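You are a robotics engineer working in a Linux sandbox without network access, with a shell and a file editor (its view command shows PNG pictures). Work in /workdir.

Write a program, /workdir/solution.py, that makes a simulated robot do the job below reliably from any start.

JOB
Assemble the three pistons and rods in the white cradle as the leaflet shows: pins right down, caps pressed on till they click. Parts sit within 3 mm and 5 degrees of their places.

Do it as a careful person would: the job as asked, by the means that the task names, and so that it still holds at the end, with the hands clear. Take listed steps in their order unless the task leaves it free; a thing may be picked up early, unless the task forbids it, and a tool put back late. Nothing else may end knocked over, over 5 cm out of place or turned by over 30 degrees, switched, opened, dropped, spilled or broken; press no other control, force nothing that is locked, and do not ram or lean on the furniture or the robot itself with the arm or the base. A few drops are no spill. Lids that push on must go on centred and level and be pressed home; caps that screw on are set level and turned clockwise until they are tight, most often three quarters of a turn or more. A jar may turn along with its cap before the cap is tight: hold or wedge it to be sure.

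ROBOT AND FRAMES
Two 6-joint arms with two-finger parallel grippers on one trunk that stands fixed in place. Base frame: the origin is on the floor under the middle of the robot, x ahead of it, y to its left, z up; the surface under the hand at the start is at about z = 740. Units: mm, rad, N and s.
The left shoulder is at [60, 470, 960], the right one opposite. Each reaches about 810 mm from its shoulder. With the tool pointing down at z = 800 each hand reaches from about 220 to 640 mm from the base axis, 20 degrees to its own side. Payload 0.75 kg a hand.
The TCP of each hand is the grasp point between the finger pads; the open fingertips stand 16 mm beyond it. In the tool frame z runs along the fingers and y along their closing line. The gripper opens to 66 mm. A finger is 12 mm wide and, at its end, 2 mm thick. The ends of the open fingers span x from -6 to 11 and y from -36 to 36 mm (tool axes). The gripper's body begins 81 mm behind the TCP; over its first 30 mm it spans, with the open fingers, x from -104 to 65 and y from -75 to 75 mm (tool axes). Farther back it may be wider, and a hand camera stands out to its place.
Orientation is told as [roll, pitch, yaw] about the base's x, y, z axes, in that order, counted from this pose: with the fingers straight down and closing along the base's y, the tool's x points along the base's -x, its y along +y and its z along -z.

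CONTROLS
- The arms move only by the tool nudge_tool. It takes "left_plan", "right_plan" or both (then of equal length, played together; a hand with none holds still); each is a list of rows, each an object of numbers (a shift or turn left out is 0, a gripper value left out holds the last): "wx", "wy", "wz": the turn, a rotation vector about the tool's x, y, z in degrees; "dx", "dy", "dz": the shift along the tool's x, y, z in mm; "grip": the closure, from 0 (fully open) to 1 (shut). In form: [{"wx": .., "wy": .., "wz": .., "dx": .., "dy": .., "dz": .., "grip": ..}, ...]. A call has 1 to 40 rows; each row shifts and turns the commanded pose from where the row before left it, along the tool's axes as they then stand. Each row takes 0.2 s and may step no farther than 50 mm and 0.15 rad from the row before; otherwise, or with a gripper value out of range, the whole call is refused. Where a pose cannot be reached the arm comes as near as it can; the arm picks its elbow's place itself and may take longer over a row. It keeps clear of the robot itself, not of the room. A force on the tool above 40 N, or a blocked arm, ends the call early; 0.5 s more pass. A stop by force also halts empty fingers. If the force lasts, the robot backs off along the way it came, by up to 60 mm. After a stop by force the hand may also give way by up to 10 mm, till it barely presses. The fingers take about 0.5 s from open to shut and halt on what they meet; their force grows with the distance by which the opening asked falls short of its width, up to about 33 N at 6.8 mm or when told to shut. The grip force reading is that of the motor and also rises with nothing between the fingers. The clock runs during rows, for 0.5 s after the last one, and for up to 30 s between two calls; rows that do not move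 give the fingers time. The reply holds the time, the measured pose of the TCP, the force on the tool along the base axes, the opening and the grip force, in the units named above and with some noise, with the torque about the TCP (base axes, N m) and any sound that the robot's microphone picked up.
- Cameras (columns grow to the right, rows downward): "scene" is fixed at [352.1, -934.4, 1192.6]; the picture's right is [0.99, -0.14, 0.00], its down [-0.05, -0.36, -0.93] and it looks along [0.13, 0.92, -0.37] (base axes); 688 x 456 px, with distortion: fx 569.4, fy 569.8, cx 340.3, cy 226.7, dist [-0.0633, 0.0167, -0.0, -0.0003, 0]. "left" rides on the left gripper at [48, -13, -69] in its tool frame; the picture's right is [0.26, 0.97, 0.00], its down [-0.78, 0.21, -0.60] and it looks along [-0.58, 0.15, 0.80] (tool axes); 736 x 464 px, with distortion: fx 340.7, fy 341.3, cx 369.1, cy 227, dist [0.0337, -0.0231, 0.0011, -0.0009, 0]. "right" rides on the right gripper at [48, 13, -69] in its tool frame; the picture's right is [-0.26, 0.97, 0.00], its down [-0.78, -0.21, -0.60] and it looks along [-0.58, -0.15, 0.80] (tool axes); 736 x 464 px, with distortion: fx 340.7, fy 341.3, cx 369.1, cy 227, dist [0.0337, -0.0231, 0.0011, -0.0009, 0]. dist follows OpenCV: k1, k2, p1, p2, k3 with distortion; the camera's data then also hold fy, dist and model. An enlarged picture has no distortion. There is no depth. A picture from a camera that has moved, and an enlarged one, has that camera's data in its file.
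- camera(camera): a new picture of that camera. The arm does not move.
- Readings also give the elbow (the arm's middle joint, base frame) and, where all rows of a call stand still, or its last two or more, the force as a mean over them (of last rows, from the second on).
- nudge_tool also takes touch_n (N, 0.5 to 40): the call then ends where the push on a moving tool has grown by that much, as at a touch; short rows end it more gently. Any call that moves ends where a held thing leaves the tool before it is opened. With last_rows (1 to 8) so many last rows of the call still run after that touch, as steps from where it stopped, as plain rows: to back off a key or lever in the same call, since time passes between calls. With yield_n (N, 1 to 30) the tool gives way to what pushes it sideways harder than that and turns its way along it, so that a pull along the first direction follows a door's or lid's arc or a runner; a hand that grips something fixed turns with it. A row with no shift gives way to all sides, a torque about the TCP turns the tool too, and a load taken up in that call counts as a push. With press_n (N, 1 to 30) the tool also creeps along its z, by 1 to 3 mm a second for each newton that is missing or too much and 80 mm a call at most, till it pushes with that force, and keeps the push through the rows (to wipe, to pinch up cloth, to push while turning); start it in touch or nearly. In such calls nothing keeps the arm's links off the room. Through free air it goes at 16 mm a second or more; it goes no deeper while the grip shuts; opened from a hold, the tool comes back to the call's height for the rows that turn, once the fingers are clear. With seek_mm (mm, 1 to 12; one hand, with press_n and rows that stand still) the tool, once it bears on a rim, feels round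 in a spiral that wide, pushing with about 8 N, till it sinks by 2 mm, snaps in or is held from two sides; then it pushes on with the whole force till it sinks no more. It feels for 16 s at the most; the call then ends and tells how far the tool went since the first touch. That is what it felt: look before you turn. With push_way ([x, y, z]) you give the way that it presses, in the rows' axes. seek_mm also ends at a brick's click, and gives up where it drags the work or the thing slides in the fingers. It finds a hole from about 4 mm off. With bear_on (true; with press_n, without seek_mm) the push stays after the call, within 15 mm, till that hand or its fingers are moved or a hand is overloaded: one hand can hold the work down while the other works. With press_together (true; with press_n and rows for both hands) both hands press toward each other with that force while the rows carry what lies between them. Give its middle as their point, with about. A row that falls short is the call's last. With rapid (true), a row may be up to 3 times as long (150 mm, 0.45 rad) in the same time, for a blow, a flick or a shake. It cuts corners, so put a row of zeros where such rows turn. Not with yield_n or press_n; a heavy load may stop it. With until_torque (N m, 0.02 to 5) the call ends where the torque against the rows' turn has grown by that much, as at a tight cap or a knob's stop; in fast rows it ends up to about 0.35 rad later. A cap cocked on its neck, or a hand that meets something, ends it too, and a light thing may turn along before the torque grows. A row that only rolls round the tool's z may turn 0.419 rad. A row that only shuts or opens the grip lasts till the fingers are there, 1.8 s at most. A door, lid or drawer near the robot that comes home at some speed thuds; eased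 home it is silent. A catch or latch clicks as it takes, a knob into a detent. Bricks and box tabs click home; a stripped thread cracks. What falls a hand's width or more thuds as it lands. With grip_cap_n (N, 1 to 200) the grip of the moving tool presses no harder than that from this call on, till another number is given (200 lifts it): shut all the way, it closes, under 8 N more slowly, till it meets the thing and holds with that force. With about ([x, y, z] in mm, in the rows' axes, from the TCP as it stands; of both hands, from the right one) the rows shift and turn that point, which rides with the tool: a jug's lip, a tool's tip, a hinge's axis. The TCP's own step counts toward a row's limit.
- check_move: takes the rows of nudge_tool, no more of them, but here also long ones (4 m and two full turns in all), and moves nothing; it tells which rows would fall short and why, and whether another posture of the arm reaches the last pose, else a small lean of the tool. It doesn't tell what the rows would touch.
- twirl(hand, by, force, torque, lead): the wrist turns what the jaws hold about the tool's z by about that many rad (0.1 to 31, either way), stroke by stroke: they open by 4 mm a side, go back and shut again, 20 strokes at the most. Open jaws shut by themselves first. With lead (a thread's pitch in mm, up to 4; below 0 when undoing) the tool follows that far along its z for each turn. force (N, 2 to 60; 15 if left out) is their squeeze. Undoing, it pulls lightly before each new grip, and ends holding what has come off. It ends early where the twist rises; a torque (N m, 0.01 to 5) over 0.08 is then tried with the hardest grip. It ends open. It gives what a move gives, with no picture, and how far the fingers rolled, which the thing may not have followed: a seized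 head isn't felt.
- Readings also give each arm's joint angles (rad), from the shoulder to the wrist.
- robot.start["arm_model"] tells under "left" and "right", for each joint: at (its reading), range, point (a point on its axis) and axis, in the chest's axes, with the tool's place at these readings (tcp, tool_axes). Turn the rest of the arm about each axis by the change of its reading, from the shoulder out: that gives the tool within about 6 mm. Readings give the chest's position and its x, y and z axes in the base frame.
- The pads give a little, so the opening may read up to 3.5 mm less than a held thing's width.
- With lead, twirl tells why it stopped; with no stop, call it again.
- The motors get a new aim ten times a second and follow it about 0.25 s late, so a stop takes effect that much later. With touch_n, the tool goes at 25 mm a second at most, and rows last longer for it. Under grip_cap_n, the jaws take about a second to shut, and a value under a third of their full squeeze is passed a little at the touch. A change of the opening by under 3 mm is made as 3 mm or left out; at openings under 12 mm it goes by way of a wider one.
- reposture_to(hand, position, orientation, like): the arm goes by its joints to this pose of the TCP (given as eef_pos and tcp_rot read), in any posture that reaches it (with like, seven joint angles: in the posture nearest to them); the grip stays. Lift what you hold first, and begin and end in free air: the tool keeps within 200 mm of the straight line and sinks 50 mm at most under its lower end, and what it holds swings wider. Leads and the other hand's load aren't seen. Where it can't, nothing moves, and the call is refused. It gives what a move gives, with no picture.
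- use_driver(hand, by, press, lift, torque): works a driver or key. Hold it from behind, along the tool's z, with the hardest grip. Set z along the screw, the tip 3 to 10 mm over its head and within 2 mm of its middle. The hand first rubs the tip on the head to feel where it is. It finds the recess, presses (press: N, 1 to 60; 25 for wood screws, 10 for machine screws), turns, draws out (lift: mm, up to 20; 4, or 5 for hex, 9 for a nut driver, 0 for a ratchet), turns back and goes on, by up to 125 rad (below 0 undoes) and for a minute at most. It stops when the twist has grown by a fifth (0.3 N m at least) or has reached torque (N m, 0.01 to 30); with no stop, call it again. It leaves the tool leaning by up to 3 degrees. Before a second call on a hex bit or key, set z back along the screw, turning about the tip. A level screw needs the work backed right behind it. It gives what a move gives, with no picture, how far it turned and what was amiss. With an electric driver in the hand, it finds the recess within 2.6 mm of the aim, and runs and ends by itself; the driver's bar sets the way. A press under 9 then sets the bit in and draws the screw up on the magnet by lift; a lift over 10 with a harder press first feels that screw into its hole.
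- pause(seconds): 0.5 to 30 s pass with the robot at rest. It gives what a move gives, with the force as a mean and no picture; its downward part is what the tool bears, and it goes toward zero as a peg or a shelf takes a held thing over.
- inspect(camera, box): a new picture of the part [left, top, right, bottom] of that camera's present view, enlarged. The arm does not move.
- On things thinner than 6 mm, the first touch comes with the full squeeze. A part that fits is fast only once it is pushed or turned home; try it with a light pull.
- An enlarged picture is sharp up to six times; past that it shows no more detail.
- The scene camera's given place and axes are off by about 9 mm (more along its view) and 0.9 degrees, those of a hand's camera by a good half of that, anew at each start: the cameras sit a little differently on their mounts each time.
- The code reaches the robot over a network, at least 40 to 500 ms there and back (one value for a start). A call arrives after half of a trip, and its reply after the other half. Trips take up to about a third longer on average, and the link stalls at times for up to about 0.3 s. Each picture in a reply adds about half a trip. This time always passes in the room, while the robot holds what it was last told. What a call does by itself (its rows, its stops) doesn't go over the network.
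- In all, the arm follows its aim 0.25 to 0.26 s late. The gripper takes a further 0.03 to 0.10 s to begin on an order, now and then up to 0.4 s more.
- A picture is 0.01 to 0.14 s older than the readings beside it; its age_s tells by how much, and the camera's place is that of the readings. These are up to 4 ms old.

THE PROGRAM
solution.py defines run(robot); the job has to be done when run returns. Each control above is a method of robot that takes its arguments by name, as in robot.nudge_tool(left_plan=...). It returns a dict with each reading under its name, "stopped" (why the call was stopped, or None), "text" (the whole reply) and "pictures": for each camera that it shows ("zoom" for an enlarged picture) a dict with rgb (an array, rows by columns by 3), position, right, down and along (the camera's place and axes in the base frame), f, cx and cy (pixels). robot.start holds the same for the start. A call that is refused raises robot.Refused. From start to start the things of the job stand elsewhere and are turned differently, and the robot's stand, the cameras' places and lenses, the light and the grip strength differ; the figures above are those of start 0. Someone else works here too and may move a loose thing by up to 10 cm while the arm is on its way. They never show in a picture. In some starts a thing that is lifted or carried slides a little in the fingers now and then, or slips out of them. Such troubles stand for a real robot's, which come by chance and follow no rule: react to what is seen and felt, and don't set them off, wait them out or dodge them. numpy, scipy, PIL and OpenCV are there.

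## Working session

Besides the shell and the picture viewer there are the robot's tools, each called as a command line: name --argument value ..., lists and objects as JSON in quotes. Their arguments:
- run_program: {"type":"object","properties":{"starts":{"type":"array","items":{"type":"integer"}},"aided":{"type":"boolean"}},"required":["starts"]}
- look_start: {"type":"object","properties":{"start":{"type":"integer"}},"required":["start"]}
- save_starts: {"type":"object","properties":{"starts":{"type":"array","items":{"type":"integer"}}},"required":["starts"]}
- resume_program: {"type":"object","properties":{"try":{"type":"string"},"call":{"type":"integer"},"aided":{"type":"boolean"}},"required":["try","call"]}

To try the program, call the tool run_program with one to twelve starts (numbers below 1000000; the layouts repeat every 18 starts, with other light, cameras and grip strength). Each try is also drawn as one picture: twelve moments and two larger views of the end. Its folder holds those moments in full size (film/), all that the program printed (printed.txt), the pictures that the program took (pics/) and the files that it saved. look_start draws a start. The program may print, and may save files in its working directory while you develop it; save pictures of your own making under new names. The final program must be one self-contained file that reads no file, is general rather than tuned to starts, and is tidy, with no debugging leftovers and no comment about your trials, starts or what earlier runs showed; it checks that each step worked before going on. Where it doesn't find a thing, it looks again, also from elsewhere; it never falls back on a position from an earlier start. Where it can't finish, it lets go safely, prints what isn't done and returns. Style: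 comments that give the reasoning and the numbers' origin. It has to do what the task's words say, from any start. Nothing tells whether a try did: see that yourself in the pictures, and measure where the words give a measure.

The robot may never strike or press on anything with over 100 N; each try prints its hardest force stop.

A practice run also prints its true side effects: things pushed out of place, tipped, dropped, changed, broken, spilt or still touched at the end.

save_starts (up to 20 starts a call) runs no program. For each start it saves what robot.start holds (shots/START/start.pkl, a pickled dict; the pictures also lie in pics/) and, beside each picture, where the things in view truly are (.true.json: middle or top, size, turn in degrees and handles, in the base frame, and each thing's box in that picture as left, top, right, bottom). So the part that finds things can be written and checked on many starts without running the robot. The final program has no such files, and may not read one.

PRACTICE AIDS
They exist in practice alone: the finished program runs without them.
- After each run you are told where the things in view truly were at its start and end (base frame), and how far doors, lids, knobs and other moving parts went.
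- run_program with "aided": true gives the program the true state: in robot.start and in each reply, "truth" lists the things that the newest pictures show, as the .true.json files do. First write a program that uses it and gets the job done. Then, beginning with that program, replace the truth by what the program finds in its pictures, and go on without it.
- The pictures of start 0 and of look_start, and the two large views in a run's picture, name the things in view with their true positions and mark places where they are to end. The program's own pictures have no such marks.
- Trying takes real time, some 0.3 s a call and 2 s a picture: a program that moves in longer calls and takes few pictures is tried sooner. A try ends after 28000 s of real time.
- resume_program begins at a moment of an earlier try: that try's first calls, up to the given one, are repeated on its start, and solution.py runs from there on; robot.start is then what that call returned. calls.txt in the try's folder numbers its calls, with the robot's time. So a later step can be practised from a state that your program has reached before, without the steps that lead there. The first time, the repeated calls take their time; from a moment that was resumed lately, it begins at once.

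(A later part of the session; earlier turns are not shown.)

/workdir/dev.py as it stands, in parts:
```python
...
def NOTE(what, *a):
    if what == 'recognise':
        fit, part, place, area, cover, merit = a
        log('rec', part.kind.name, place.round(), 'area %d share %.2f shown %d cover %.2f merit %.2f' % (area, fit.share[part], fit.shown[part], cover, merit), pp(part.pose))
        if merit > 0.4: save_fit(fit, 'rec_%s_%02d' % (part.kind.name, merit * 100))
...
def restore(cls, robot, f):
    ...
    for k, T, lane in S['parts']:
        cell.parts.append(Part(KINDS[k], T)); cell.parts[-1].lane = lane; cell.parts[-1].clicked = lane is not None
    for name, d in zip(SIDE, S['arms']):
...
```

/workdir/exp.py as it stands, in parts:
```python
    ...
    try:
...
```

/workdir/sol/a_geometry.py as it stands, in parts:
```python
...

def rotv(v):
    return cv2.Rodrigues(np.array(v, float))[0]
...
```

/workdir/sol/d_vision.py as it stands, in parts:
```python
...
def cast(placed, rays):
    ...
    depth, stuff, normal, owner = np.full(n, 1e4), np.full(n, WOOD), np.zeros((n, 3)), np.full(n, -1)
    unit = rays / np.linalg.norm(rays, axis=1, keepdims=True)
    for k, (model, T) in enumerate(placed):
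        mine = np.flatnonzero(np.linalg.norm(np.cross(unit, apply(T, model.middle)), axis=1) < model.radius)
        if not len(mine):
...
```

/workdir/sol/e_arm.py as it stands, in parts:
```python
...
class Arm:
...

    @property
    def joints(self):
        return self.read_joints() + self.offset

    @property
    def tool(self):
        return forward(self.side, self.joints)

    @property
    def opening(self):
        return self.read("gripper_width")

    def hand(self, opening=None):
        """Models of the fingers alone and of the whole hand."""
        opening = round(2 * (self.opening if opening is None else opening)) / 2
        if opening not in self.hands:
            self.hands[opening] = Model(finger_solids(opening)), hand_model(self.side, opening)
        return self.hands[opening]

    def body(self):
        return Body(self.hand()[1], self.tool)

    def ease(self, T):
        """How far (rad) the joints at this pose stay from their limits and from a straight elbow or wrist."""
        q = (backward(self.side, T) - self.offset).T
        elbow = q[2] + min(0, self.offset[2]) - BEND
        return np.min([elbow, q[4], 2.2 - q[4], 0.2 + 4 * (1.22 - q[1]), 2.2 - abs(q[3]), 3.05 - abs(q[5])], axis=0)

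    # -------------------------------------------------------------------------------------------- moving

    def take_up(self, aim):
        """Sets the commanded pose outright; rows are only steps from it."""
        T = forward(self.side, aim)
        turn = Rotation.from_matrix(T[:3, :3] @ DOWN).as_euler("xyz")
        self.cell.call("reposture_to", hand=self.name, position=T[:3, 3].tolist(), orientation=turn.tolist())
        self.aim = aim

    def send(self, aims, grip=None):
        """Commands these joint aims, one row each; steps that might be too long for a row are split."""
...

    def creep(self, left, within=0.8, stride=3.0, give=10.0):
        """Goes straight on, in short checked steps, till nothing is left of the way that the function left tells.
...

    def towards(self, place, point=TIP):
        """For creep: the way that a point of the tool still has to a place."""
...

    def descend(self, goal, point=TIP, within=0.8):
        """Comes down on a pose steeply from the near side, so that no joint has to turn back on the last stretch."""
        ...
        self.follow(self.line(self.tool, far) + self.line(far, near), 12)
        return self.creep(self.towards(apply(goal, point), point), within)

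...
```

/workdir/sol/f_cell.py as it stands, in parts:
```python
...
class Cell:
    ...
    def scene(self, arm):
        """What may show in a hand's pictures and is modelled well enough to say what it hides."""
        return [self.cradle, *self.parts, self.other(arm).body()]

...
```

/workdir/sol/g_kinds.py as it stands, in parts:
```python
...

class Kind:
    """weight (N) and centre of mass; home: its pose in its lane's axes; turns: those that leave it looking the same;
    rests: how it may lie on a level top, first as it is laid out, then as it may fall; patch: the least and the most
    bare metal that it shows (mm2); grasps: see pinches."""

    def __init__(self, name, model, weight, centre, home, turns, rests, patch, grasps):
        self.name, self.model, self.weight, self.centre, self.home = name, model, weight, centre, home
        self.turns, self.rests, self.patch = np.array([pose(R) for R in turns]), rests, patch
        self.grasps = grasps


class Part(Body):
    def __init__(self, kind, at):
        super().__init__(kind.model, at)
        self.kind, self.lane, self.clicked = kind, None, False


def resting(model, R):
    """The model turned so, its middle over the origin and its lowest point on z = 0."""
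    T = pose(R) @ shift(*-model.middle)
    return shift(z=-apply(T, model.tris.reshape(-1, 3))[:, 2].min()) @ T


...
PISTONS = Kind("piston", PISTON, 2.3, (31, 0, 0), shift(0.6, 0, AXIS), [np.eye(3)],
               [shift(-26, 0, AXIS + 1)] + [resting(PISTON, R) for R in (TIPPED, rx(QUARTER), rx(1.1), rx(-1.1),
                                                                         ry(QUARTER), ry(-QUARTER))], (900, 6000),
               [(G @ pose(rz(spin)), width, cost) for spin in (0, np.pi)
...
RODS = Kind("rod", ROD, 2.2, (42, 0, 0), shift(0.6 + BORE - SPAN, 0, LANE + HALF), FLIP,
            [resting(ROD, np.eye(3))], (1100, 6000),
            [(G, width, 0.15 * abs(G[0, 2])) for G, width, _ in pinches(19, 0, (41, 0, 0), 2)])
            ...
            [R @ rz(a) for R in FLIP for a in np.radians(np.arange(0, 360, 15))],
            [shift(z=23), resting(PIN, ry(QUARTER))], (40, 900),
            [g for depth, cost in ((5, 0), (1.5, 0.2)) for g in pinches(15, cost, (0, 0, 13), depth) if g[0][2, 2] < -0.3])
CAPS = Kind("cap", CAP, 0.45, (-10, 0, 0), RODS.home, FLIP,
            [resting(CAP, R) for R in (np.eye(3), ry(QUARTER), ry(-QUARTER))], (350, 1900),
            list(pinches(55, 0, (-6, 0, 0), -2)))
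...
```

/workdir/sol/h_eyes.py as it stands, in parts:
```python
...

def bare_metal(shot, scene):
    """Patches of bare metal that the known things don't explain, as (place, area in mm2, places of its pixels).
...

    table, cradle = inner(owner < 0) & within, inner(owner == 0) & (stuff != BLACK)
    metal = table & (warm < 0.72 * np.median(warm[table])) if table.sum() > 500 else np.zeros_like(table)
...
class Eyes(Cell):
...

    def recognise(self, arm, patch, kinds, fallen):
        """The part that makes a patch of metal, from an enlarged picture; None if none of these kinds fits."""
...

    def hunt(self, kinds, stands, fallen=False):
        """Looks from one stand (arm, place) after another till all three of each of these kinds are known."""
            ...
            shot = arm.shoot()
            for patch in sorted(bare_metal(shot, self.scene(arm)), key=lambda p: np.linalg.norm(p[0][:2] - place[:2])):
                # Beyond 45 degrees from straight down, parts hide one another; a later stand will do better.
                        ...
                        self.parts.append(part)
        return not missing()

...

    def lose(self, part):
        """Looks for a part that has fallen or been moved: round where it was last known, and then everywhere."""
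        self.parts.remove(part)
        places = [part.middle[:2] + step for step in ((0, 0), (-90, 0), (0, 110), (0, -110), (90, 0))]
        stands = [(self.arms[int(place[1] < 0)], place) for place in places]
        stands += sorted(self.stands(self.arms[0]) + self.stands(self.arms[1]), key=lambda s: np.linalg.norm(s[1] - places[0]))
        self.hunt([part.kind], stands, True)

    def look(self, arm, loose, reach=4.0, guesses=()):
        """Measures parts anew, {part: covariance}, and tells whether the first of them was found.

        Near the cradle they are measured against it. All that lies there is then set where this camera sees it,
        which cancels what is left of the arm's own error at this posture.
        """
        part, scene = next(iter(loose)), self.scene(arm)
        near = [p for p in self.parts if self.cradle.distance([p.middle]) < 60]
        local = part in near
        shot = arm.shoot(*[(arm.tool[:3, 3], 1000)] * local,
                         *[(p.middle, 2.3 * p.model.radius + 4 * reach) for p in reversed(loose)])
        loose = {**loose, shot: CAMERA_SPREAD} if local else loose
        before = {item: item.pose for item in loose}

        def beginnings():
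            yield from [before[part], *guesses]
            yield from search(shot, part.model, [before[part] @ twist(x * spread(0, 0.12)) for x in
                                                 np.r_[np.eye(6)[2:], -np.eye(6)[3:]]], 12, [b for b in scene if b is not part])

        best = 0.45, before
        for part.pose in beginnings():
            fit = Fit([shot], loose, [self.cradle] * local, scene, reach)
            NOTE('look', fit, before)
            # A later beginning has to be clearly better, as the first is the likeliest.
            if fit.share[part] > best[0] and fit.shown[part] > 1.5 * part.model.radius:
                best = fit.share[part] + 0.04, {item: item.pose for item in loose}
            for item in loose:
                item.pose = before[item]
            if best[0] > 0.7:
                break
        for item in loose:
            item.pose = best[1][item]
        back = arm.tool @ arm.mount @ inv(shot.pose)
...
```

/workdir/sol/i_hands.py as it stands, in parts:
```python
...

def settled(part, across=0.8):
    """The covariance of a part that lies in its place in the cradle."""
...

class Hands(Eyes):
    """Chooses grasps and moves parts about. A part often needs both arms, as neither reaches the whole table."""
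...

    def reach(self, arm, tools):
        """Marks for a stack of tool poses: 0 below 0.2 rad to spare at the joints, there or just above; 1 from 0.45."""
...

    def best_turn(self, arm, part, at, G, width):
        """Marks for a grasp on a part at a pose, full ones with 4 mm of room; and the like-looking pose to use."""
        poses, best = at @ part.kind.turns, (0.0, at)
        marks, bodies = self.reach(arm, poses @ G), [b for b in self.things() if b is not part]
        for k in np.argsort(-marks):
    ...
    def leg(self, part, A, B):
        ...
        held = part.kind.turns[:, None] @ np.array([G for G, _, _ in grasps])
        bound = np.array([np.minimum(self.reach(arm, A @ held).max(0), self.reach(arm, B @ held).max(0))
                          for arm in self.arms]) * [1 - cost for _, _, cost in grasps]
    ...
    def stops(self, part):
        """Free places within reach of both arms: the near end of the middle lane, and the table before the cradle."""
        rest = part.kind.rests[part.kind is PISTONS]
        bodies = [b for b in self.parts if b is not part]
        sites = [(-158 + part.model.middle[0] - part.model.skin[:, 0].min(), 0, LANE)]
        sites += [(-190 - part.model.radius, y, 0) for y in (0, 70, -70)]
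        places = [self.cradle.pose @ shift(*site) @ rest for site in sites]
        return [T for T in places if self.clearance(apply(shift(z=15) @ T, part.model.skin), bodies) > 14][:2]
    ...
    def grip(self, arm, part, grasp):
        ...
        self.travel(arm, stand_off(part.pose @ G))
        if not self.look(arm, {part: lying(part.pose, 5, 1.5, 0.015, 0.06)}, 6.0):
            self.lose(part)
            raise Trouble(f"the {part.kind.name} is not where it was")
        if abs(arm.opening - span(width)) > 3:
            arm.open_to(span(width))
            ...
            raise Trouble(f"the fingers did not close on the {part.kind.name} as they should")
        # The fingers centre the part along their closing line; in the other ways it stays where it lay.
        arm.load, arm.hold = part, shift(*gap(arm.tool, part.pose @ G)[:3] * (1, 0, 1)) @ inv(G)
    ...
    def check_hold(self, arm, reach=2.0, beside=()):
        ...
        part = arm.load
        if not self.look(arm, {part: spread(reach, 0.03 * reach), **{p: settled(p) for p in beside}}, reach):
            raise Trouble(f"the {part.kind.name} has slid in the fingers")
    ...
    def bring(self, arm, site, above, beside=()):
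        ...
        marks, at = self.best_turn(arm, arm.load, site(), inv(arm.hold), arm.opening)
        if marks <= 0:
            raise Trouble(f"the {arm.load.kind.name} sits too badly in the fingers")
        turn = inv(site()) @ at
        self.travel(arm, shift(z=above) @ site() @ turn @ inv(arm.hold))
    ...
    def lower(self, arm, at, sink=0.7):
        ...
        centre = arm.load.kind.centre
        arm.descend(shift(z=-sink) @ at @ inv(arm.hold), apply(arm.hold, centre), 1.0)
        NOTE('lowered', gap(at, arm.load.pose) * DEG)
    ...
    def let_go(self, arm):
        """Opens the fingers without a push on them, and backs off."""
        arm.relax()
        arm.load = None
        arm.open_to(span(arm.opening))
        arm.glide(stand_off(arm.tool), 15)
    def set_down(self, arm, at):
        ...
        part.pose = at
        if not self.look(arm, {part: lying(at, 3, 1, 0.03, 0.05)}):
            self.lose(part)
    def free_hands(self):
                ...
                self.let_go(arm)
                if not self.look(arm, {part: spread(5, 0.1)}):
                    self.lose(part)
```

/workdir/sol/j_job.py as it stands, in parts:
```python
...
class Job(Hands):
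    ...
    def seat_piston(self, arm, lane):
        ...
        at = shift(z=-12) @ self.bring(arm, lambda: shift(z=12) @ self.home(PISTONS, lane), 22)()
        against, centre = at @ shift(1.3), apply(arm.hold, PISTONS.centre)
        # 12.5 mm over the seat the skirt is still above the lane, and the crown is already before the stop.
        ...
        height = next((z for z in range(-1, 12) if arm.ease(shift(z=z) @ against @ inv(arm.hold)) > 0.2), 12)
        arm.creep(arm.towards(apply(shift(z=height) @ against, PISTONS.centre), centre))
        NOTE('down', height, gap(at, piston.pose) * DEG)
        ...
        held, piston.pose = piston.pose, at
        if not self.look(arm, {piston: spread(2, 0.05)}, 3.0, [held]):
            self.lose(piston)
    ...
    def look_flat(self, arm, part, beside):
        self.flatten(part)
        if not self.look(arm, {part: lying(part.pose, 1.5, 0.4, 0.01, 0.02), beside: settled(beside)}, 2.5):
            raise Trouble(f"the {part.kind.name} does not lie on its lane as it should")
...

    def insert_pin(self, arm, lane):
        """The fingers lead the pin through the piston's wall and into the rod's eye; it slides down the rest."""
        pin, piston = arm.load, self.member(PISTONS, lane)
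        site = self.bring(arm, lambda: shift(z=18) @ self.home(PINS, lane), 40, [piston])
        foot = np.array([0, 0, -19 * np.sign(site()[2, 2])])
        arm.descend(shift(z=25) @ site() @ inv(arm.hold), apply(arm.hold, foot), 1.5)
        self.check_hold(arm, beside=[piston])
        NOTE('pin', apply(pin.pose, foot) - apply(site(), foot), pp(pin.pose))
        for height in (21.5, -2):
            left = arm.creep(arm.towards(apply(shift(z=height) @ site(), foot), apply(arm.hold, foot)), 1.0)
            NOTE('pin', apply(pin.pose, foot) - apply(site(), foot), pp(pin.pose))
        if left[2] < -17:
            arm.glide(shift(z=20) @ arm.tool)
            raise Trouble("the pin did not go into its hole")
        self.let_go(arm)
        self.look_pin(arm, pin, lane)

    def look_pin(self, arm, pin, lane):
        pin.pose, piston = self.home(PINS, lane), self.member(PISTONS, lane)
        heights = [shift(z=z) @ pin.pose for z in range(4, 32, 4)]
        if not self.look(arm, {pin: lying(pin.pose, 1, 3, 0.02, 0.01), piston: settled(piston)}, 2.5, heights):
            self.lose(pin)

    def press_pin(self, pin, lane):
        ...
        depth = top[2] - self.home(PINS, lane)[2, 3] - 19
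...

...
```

```bash
cd /workdir && cp -r sol sol_bak2 && cat > ed1.py <<'E'
from sub import *
f='sol/e_arm.py'
between(f,'    def creep(','    def towards(','''    @property
    def axes(self):
        """Outward from the shoulder, to the left, and up, at the tool."""
        return rz(self.bearing(self.tool[:3, 3]))

    def step(self, by):
        """Shifts the command along those axes. Where the waist has to turn back, most of its play is added."""
        way = -self.side * np.sign(by[1]) or self.way[0]
        play = 0.75 * (way - self.way[0]) * self.friction[0] * np.linalg.norm(self.tool[:3, 3] - shoulder(self.side))
        self.way[0] = way
        self.send([backward(self.side, shift(*self.axes @ (by - np.r_[0, self.side * play, 0])) @ forward(self.side, self.aim))])

    def creep(self, left, within=0.8, stride=3.0, give=8.0):
        """Goes straight on, in short checked steps, till nothing is left of the way that the function left tells.

        The commanded turn takes effect in steps of about 8 mrad, which shake the fingers by a millimetre or two,
        so only shifts are used. The move ends early when the command has run ahead by give mm, which means that
        the tool touches something.
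        """
        axes = self.axes
        whole, ahead = left() @ axes, np.zeros(3)
        for _ in range(int(np.linalg.norm(whole) / stride) + 8):
            before = left() @ axes
            beyond = max(0, before @ unit(whole) - stride)
            miss = before - beyond * unit(whole)
            # Shoulder and elbow have 20 and 6 mm of play at the fingers: turning them back does more harm than good.
            way = np.sign([whole[0] + 3, -self.side * self.way[0], whole[2] - 3])
            due = (miss * way > within * np.array([0.5, 0.5, 1.2])) | (np.abs(miss) > (2.5, 1.2 * within, 4))
            due[:2] &= np.linalg.norm(miss[:2]) > within
            step = due * miss * (1.0 if beyond else 0.7)
            if not due.any() or ahead @ unit(step) > give:
                break
            self.step(step)
            ahead += step - before + left() @ axes
            NOTE('  creep', step, left() @ axes, ahead, (self.aim - self.read_joints()) * 1000)
        return left()

''')
sub('sol/a_geometry.py','def rotv(v):','''def unit(v):
    return v / max(np.linalg.norm(v), 1e-9)


def rotv(v):''')
sub('sol/d_vision.py','''    unit = rays / np.linalg.norm(rays, axis=1, keepdims=True)''','''    ways = rays / np.linalg.norm(rays, axis=1, keepdims=True)''')
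sub('sol/d_vision.py','np.cross(unit, apply','np.cross(ways, apply')

f='sol/g_kinds.py'
between(f,'class Kind:','def resting(','''class Kind:
    """weight (N) and centre of mass; home: its pose in its lane's axes; turns: those that leave it looking the same;
    laid: its pose over the table as it is laid out; rests: how it may lie on a level top, first as it is set down;
    patch: the least and the most bare metal that it shows (mm2); grasps: see pinches."""

    def __init__(self, name, model, weight, centre, home, turns, laid, rests, patch, grasps):
        self.name, self.model, self.weight, self.centre, self.home = name, model, weight, centre, home
        self.turns, self.laid, self.rests = np.array([pose(R) for R in turns]), laid, rests
        self.patch, self.grasps = patch, grasps


class Part(Body):
    """askew: it lies in no known way; missed: (arm, tool's z) of grasps that came to nothing; lane and place (in the
    cradle's axes): where it has been seen to sit."""

    def __init__(self, kind, at, askew=False):
        super().__init__(kind.model, at)
        self.kind, self.askew, self.missed = kind, askew, []
        self.lane, self.place, self.clicked = None, None, False


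''')
sub(f,'''               [shift(-26, 0, AXIS + 1)] + [resting(PISTON, R) for R in (TIPPED, rx(QUARTER), rx(1.1), rx(-1.1),
                                                                         ry(QUARTER), ry(-QUARTER))], (900, 6000),''','''               shift(-26, 0, AXIS + 1),
               [resting(PISTON, R) for R in (TIPPED, rx(QUARTER), rx(1.1), rx(-1.1), ry(QUARTER), ry(-QUARTER))], (900, 6000),''')
sub(f,'[resting(ROD, np.eye(3))], (1100','resting(ROD, np.eye(3)), [resting(ROD, np.eye(3))], (1100')
sub(f,'[shift(z=23), resting(PIN, ry(QUARTER))]','shift(z=23), [resting(PIN, R) for R in (np.eye(3), ry(QUARTER))]')
sub(f,'[resting(CAP, R) for R in (np.eye(3)','resting(CAP, np.eye(3)), [resting(CAP, R) for R in (np.eye(3)')

sub('sol/f_cell.py','return [self.cradle, *self.parts, self.other(arm).body()]','return [self.cradle, *self.parts, *self.racks, self.other(arm).body()]')

f='sol/h_eyes.py'
sub(f,'table, cradle = inner(owner < 0) & within,','table, cradle = inner((owner < 0) | (stuff == BROWN)) & within,')
between(f,'    def recognise(','    def hunt(','''    def recognise(self, arm, kinds, fallen, place, reach=0.0, pixels=None):
        """The part at a place or within reach of it, from an enlarged picture; None if none of these kinds fits."""
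        shot = arm.shoot((place, 2.6 * max(k.model.radius for k in kinds) + 2 * reach + 20))
        eye, scene, best = shot.pose[:3, 3], self.scene(arm), (0.55, None)
        floors = [TABLE] * int(not fallen or self.cradle.distance([(*place[:2], TABLE + 3)]) > -reach)
        floors += [TABLE + LANE] * int(fallen and self.cradle.distance([(*place[:2], TABLE + 3)]) < reach + 10)
        for kind, floor in itertools.product(kinds, floors):
            for rest in [kind.laid] + [T for T in kind.rests if fallen and distance(T, kind.laid) > 1]:
                middle = apply(rest, kind.model.middle)[2] + floor
                spot = eye + (place - eye) * (middle - eye[2]) / (place[2] - eye[2])
                # A step of the turn moves the model's ends by about 5 mm.
                count = 1 if kind is PINS and rest[2, 2] > 0.9 else int(1.2 * kind.model.radius)
                poses = [pose(rz(a), (*spot[:2], floor)) @ rest for a in np.arange(count) * 2 * np.pi / count]
                found = search(shot, kind.model, poses, reach + 12 + 0.3 * kind.model.radius, scene, 3)
                for T, askew in itertools.product(found, (False, True)[:1 + fallen]):
                    ray = apply(T, kind.model.middle) - eye
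                    part = Part(kind, shift(*ray * ((middle - eye[2]) / ray[2] - 1)) @ T, askew)
                    fit = Fit([shot], {part: ASKEW if askew else lying(T, 6, 1, 0.01, 0.15)}, [], scene + [part], 3.0)
                    # A pose that is free in all ways fits a little better even where it is wrong.
                    merit = (fit.share[part] - 0.08 * askew) * (fit.shown[part] > 4 * kind.model.radius) * self.possible(part)
                    if pixels is not None:      # it has to cover the patch: a cap also fits a rod's end
                        hit = cast([(kind.model, inv(shot.pose) @ part.pose)], apply(inv(shot.pose), pixels))[3]
                        merit *= min(1, np.mean(hit == 0) / 0.7)
                    NOTE('recognise', fit, part, place, merit)
                    if merit > best[0]:
                        best = merit, part
        return best[1]

    def possible(self, part):
        """Whether a pose keeps out of the table, by what one picture tells of height, and off the other parts."""
        return (apply(part.pose, part.model.skin)[:, 2].min() > TABLE - 3
                and all(np.linalg.norm(part.middle - p.middle) > 12 for p in self.parts if p.kind is part.kind and p is not part))

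''')
between(f,'            for patch in sorted(bare','        return not missing()','''            for spot, area, pixels in sorted(bare_metal(shot, self.scene(arm)), key=lambda p: np.linalg.norm(p[0][:2] - place[:2])):
                likely = [k for k in missing() if k.patch[0] < area < k.patch[1]]
                # Beyond 45 degrees from straight down, parts hide one another; a later stand will do better.
                if likely and np.linalg.norm(spot[:2] - shot.pose[:2, 3]) < 1.1 * (shot.pose[2, 3] - TABLE):
                    self.parts += filter(None, [self.recognise(arm, likely, fallen, spot, 0, pixels)])
''')
between(f,'    def lose(','',"""    def lose(self, part):
        \"\"\"Looks for a part that has fallen or been moved: under where it was last known, round there, and everywhere.\"\"\"
        self.parts.remove(part)
        known = len(self.parts)
        places = [part.middle[:2] + step for step in ((0, 0), (-90, 0), (0, 110), (0, -110), (90, 0))]
        stands = [(self.arms[int(place[1] < 0)], place) for place in places]
        stands += sorted(self.stands(self.arms[0]) + self.stands(self.arms[1]), key=lambda s: np.linalg.norm(s[1] - places[0]))
        if not self.hunt([part.kind], stands[:1], True):
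            self.parts += filter(None, [self.recognise(stands[0][0], [part.kind], True, np.r_[places[0], TABLE + 25], 35)])
        self.hunt([part.kind], stands[1:], True)
        for found in self.parts[known:]:
            found.missed = part.missed

    def look(self, arm, part, doubt, reach=4.0, beside=(), guesses=()):
        \"\"\"Measures a part anew, along with some that sit in the cradle beside it; tells whether it was found.

        Near the cradle they are measured against it. All that lies there is then set where this camera sees it,
        which cancels what is left of the arm's own error at this posture.
        \"\"\"
        scene, near = self.scene(arm), [p for p in self.parts if self.cradle.distance([p.middle]) < 60]
        local, loose = part in near, {part: doubt}
        for other in beside:
            other.pose = self.cradle.pose @ other.place
            loose[other] = lying(other.pose, 0.8, 0.3, 0.005, 0.008)
        shot = arm.shoot(*[(arm.tool[:3, 3], 1000)] * local,
                         *[(p.middle, 2.3 * p.model.radius + 4 * reach) for p in reversed(loose)])
        loose = {**loose, shot: CAMERA_SPREAD} if local else loose
        before = {item: item.pose for item in loose}

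        def beginnings():
            \"\"\"A pose, its doubt, and by how much it has to fit better than the expected one.\"\"\"
            yield before[part], doubt, 0
            yield from ((T, doubt, 0.04) for T in guesses)
            middle = shift(*part.model.middle)
            turned = [before[part] @ middle @ pose(rotv(v)) @ inv(middle)
                      for v in itertools.product((0, -0.2, 0.2, -0.4, 0.4), repeat=3) if np.linalg.norm(v) < 0.5]
            yield from ((T, ASKEW, 0.1) for T in search(shot, part.model, turned, 16, [b for b in scene if b is not part], 6))

        best = 0.45, before, part.askew
        for part.pose, loose[part], handicap in beginnings():
            fit = Fit([shot], loose, [self.cradle] * local, scene, reach)
            NOTE('look', fit, before)
            if fit.share[part] - handicap > best[0] and fit.shown[part] > 1.5 * part.model.radius and self.possible(part):
                best = fit.share[part] - handicap, {item: item.pose for item in loose}, part.askew or loose[part] is ASKEW
            for item in loose:
                item.pose = before[item]
            if best[0] > 0.66:
                break
        for item in loose:
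            item.pose = best[1][item]
        part.askew = best[2]
        back = arm.tool @ arm.mount @ inv(shot.pose)
        for body in {self.cradle, *near, part}:
            body.pose = back @ body.pose
        if arm.load is part:
            arm.hold = inv(arm.tool) @ part.pose
        return best[1] is not before


""")
sub(f,'def bare_metal(','''ASKEW = spread(6, 0.15)     # the doubt of a part that may lie in any way


def bare_metal(''')

f='sol/i_hands.py'
between(f,'def settled(','class Hands','')
sub(f,'''        bound = np.array([np.minimum(self.reach(arm, A @ held).max(0), self.reach(arm, B @ held).max(0))''','''        bound = np.array([np.minimum(self.reach(arm, part, A @ held).max(0), self.reach(arm, part, B @ held).max(0))''')
between(f,'    def reach(','    def best_turn(','''    def reach(self, arm, part, tools):
        """Marks for a stack of tool poses: 0 below 0.2 rad to spare at the joints, there or just above; 1 from 0.45.

        A pose in which the hand has missed the part counts for less, so that the next try has another view and grip.
        """
        flat = tools.reshape(-1, 4, 4)
        ease = np.minimum(arm.ease(flat), arm.ease(shift(z=35) @ flat) + 0.05) * (flat[:, 2, 2] < -0.2)
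        marks = (ease > 0.2) * (np.minimum(ease / 0.45, 1) + 0.1 * np.minimum(ease, 0.8))
        for T in part.missed:
            marks *= 1 - 0.3 * (np.linalg.norm((flat - T)[:, :3] * (100, 100, 100, 0.5), axis=(1, 2)) < 40)
        return marks.reshape(tools.shape[:-2])

''')
sub(f,'marks, bodies = self.reach(arm, poses @ G)','marks, bodies = self.reach(arm, part, poses @ G)')
sub('sol/g_kinds.py',"missed: (arm, tool's z) of grasps that came to nothing","missed: tool poses at which work on it went wrong")
sub(f,'''        rest = part.kind.rests[part.kind is PISTONS]
''','')
sub(f,'shift(*site) @ rest for site','shift(*site) @ part.kind.rests[0] for site')
sub(f,'''        if not self.look(arm, {part: lying(part.pose, 5, 1.5, 0.015, 0.06)}, 6.0):
            self.lose(part)
            raise Trouble(f"the {part.kind.name} is not where it was")
''','''        if not self.look(arm, part, ASKEW if part.askew else lying(part.pose, 5, 1.5, 0.015, 0.06), 6.0):
            part.missed.append(part.pose @ G)
            self.lose(part)
            raise Trouble(f"the {part.kind.name} is not where it was")
        part.pose = min(part.pose @ part.kind.turns, key=lambda T: distance(stand_off(T @ G), arm.tool))
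        if self.best_turn(arm, part, part.pose, G, width)[0] <= 0:
            raise Trouble(f"the {part.kind.name} needs another grasp")
        part.missed.append(part.pose @ G)
''')
sub(f,'''        # The fingers centre the part along''','''        part.missed.pop()
        # The fingers centre the part along''')
sub(f,'self.look(arm, {part: spread(reach, 0.03 * reach), **{p: settled(p) for p in beside}}, reach)','self.look(arm, part, spread(reach, 0.03 * reach), reach, beside)')
sub(f,'''        arm.relax()
        arm.load = None
''','''        arm.relax()
        arm.load.askew, arm.load = False, None
''')
sub(f,'self.look(arm, {part: lying(at, 3, 1, 0.03, 0.05)})','self.look(arm, part, lying(at, 3, 1, 0.03, 0.05))')
sub(f,'self.look(arm, {part: spread(5, 0.1)})','self.look(arm, part, ASKEW)')
sub(f,'''        arm.descend(shift(z=-sink) @ at @ inv(arm.hold), apply(arm.hold, centre), 1.0)''','''        arm.descend(shift(z=-sink) @ at @ inv(arm.hold), apply(arm.hold, centre), 1.0, 5.0)''')
sub('sol/e_arm.py','def descend(self, goal, point=TIP, within=0.8):','def descend(self, goal, point=TIP, within=0.8, give=8.0):')
sub('sol/e_arm.py','point), point), within)','point), point), within, give=give)')

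f='sol/j_job.py'
sub(f,'at @ shift(1.3)','at @ shift(0.4)')
sub(f,'PISTONS.centre), centre))','PISTONS.centre), centre), 1.2, give=6.0)')
sub(f,'self.look(arm, {piston: spread(2, 0.05)}, 3.0, [held])','self.look(arm, piston, spread(2, 0.05), 3.0, guesses=[held])')
sub(f,'self.look(arm, {part: lying(part.pose, 1.5, 0.4, 0.01, 0.02), beside: settled(beside)}, 2.5)','self.look(arm, part, lying(part.pose, 1.5, 0.4, 0.01, 0.02), 2.5, [beside])')
sub(f,'self.look(arm, {pin: lying(pin.pose, 1, 3, 0.02, 0.01), piston: settled(piston)}, 2.5, heights)','self.look(arm, pin, lying(pin.pose, 1, 3, 0.02, 0.01), 2.5, [piston], heights)')
between(f,'    def insert_pin(','    def look_pin(','''    def insert_pin(self, arm, lane):
        """The fingers lead the pin through the piston's wall and into the rod's eye; it slides down the rest."""
        pin, piston = arm.load, self.member(PISTONS, lane)
        site = self.bring(arm, lambda: shift(z=18) @ self.home(PINS, lane), 40, [piston])
        foot = np.array([0, 0, -19 * np.sign(site()[2, 2])])

        def left(depth=0):
            return apply(piston.pose, (BORE, 0, FLAT - depth)) - apply(arm.tool @ arm.hold, foot)

        for _ in range(4):
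            arm.descend(shift(*arm.axes @ (-4.5, 0, 25)) @ site() @ inv(arm.hold), apply(arm.hold, foot), 1.5)
            self.check_hold(arm, beside=[piston])
            NOTE('pin', left() @ arm.axes, pp(pin.pose))
            if self.feel_in(arm, left):
                arm.creep(lambda: left(21), 1.5, give=6.0)
                NOTE('pin', left() @ arm.axes, pp(pin.pose))
                if left()[2] > 5:
                    self.let_go(arm)
                    return self.look_pin(arm, pin, lane)
            arm.glide(shift(z=20) @ arm.tool)
            self.check_hold(arm, 3.0, [piston])
        raise Trouble("the pin did not go into its hole")

    def feel_in(self, arm, left):
        """Sets the pin's foot down short of the hole and slides it outward, bearing lightly, till it sinks.

        Its chamfer takes up 1.5 mm, which is no more than the arm strays in two steps; sliding, it can't pass the hole.
        """
        arm.creep(lambda: left() + arm.axes @ (-3, 0, 1.5), 1.0)
        ahead = 0.0
        for _ in range(12):
            out, side, up = left() @ arm.axes
            if up > 3 or out < -2.5:
                break
            step = np.array([0.8 * (out > 0.5 or ahead > 4), 0.7 * side * (abs(side) > 1.1), -2.0 * (ahead < 4)])
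            arm.step(step)
            ahead += up - left()[2] - step[2]
            NOTE('  feel', step, left() @ arm.axes, round(ahead, 1), (arm.aim - arm.read_joints()) * 1000)
        return left()[2] > 3

''')
sub(f,'''        if marks <= 0:
            raise Trouble(f"no hand''','''        if marks <= 0:
            self.lose(part)
            raise Trouble(f"no hand''')
sub(f,'''                    part.lane = lane
''','''                    part.lane, part.place = lane, inv(self.cradle.pose) @ part.pose
''')
f='dev.py'
sub(f,"fit, part, place, area, cover, merit = a","fit, part, place, merit = a")
sub(f,"""'area %d share %.2f shown %d cover %.2f merit %.2f' % (area, fit.share[part], fit.shown[part], cover, merit)""","""'askew %d share %.2f shown %d merit %.2f' % (part.askew, fit.share[part], fit.shown[part], merit)""")
sub(f,"cell.parts[-1].clicked = lane is not None","cell.parts[-1].clicked = lane is not None; cell.parts[-1].place = inv(cell.cradle.pose) @ T")
E
python3 ed1.py && ./mk.sh dev.py exp.py && python3 t22.py | head -5
```

```text
 0 | L42/24,L63/41, L94/28, L57/16,R85/56, | R66/25,L103/170, R98/155, R53/150,L79/135, | L107/-40, L70/-50,R106/55, L95/50, | R70/160,L107/155, R106/20, R91/140,
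 1 | L48/36,R72/52, L58/44, L64/28,R104/40, | R65/15,L97/30, R102/15, R64/15,R97/150, | L105/60, L71/-35,R107/-35, L63/-35,R95/50, | R68/170,L103/150, R108/10, R69/5,R108/30,
 2 | L45/36,R68/41, L60/44, L66/28,R104/40, | R65/5,L97/30, R102/15, R93/30, | L105/60, L71/-35,R107/-35, L63/-35,R95/50, | R67/5,L101/145, R105/0, R96/15,
 3 | L44/28,R66/48, L81/32, L66/24,R104/40, | R66/15,L99/20, R101/20, R70/30, | L107/-50, L71/-45,R107/40, L63/-45,R95/50, | R70/170,L105/150, R106/5, R96/20,
 4 | L27/36,R40/56, L73/40, L64/20,R96/40, | R65/25,L98/25, R100/20, R57/25,R86/140, | L106/60, L71/-45,R106/45, L61/-45,R92/55, | R67/165,L101/145, R105/10, R97/160,
```

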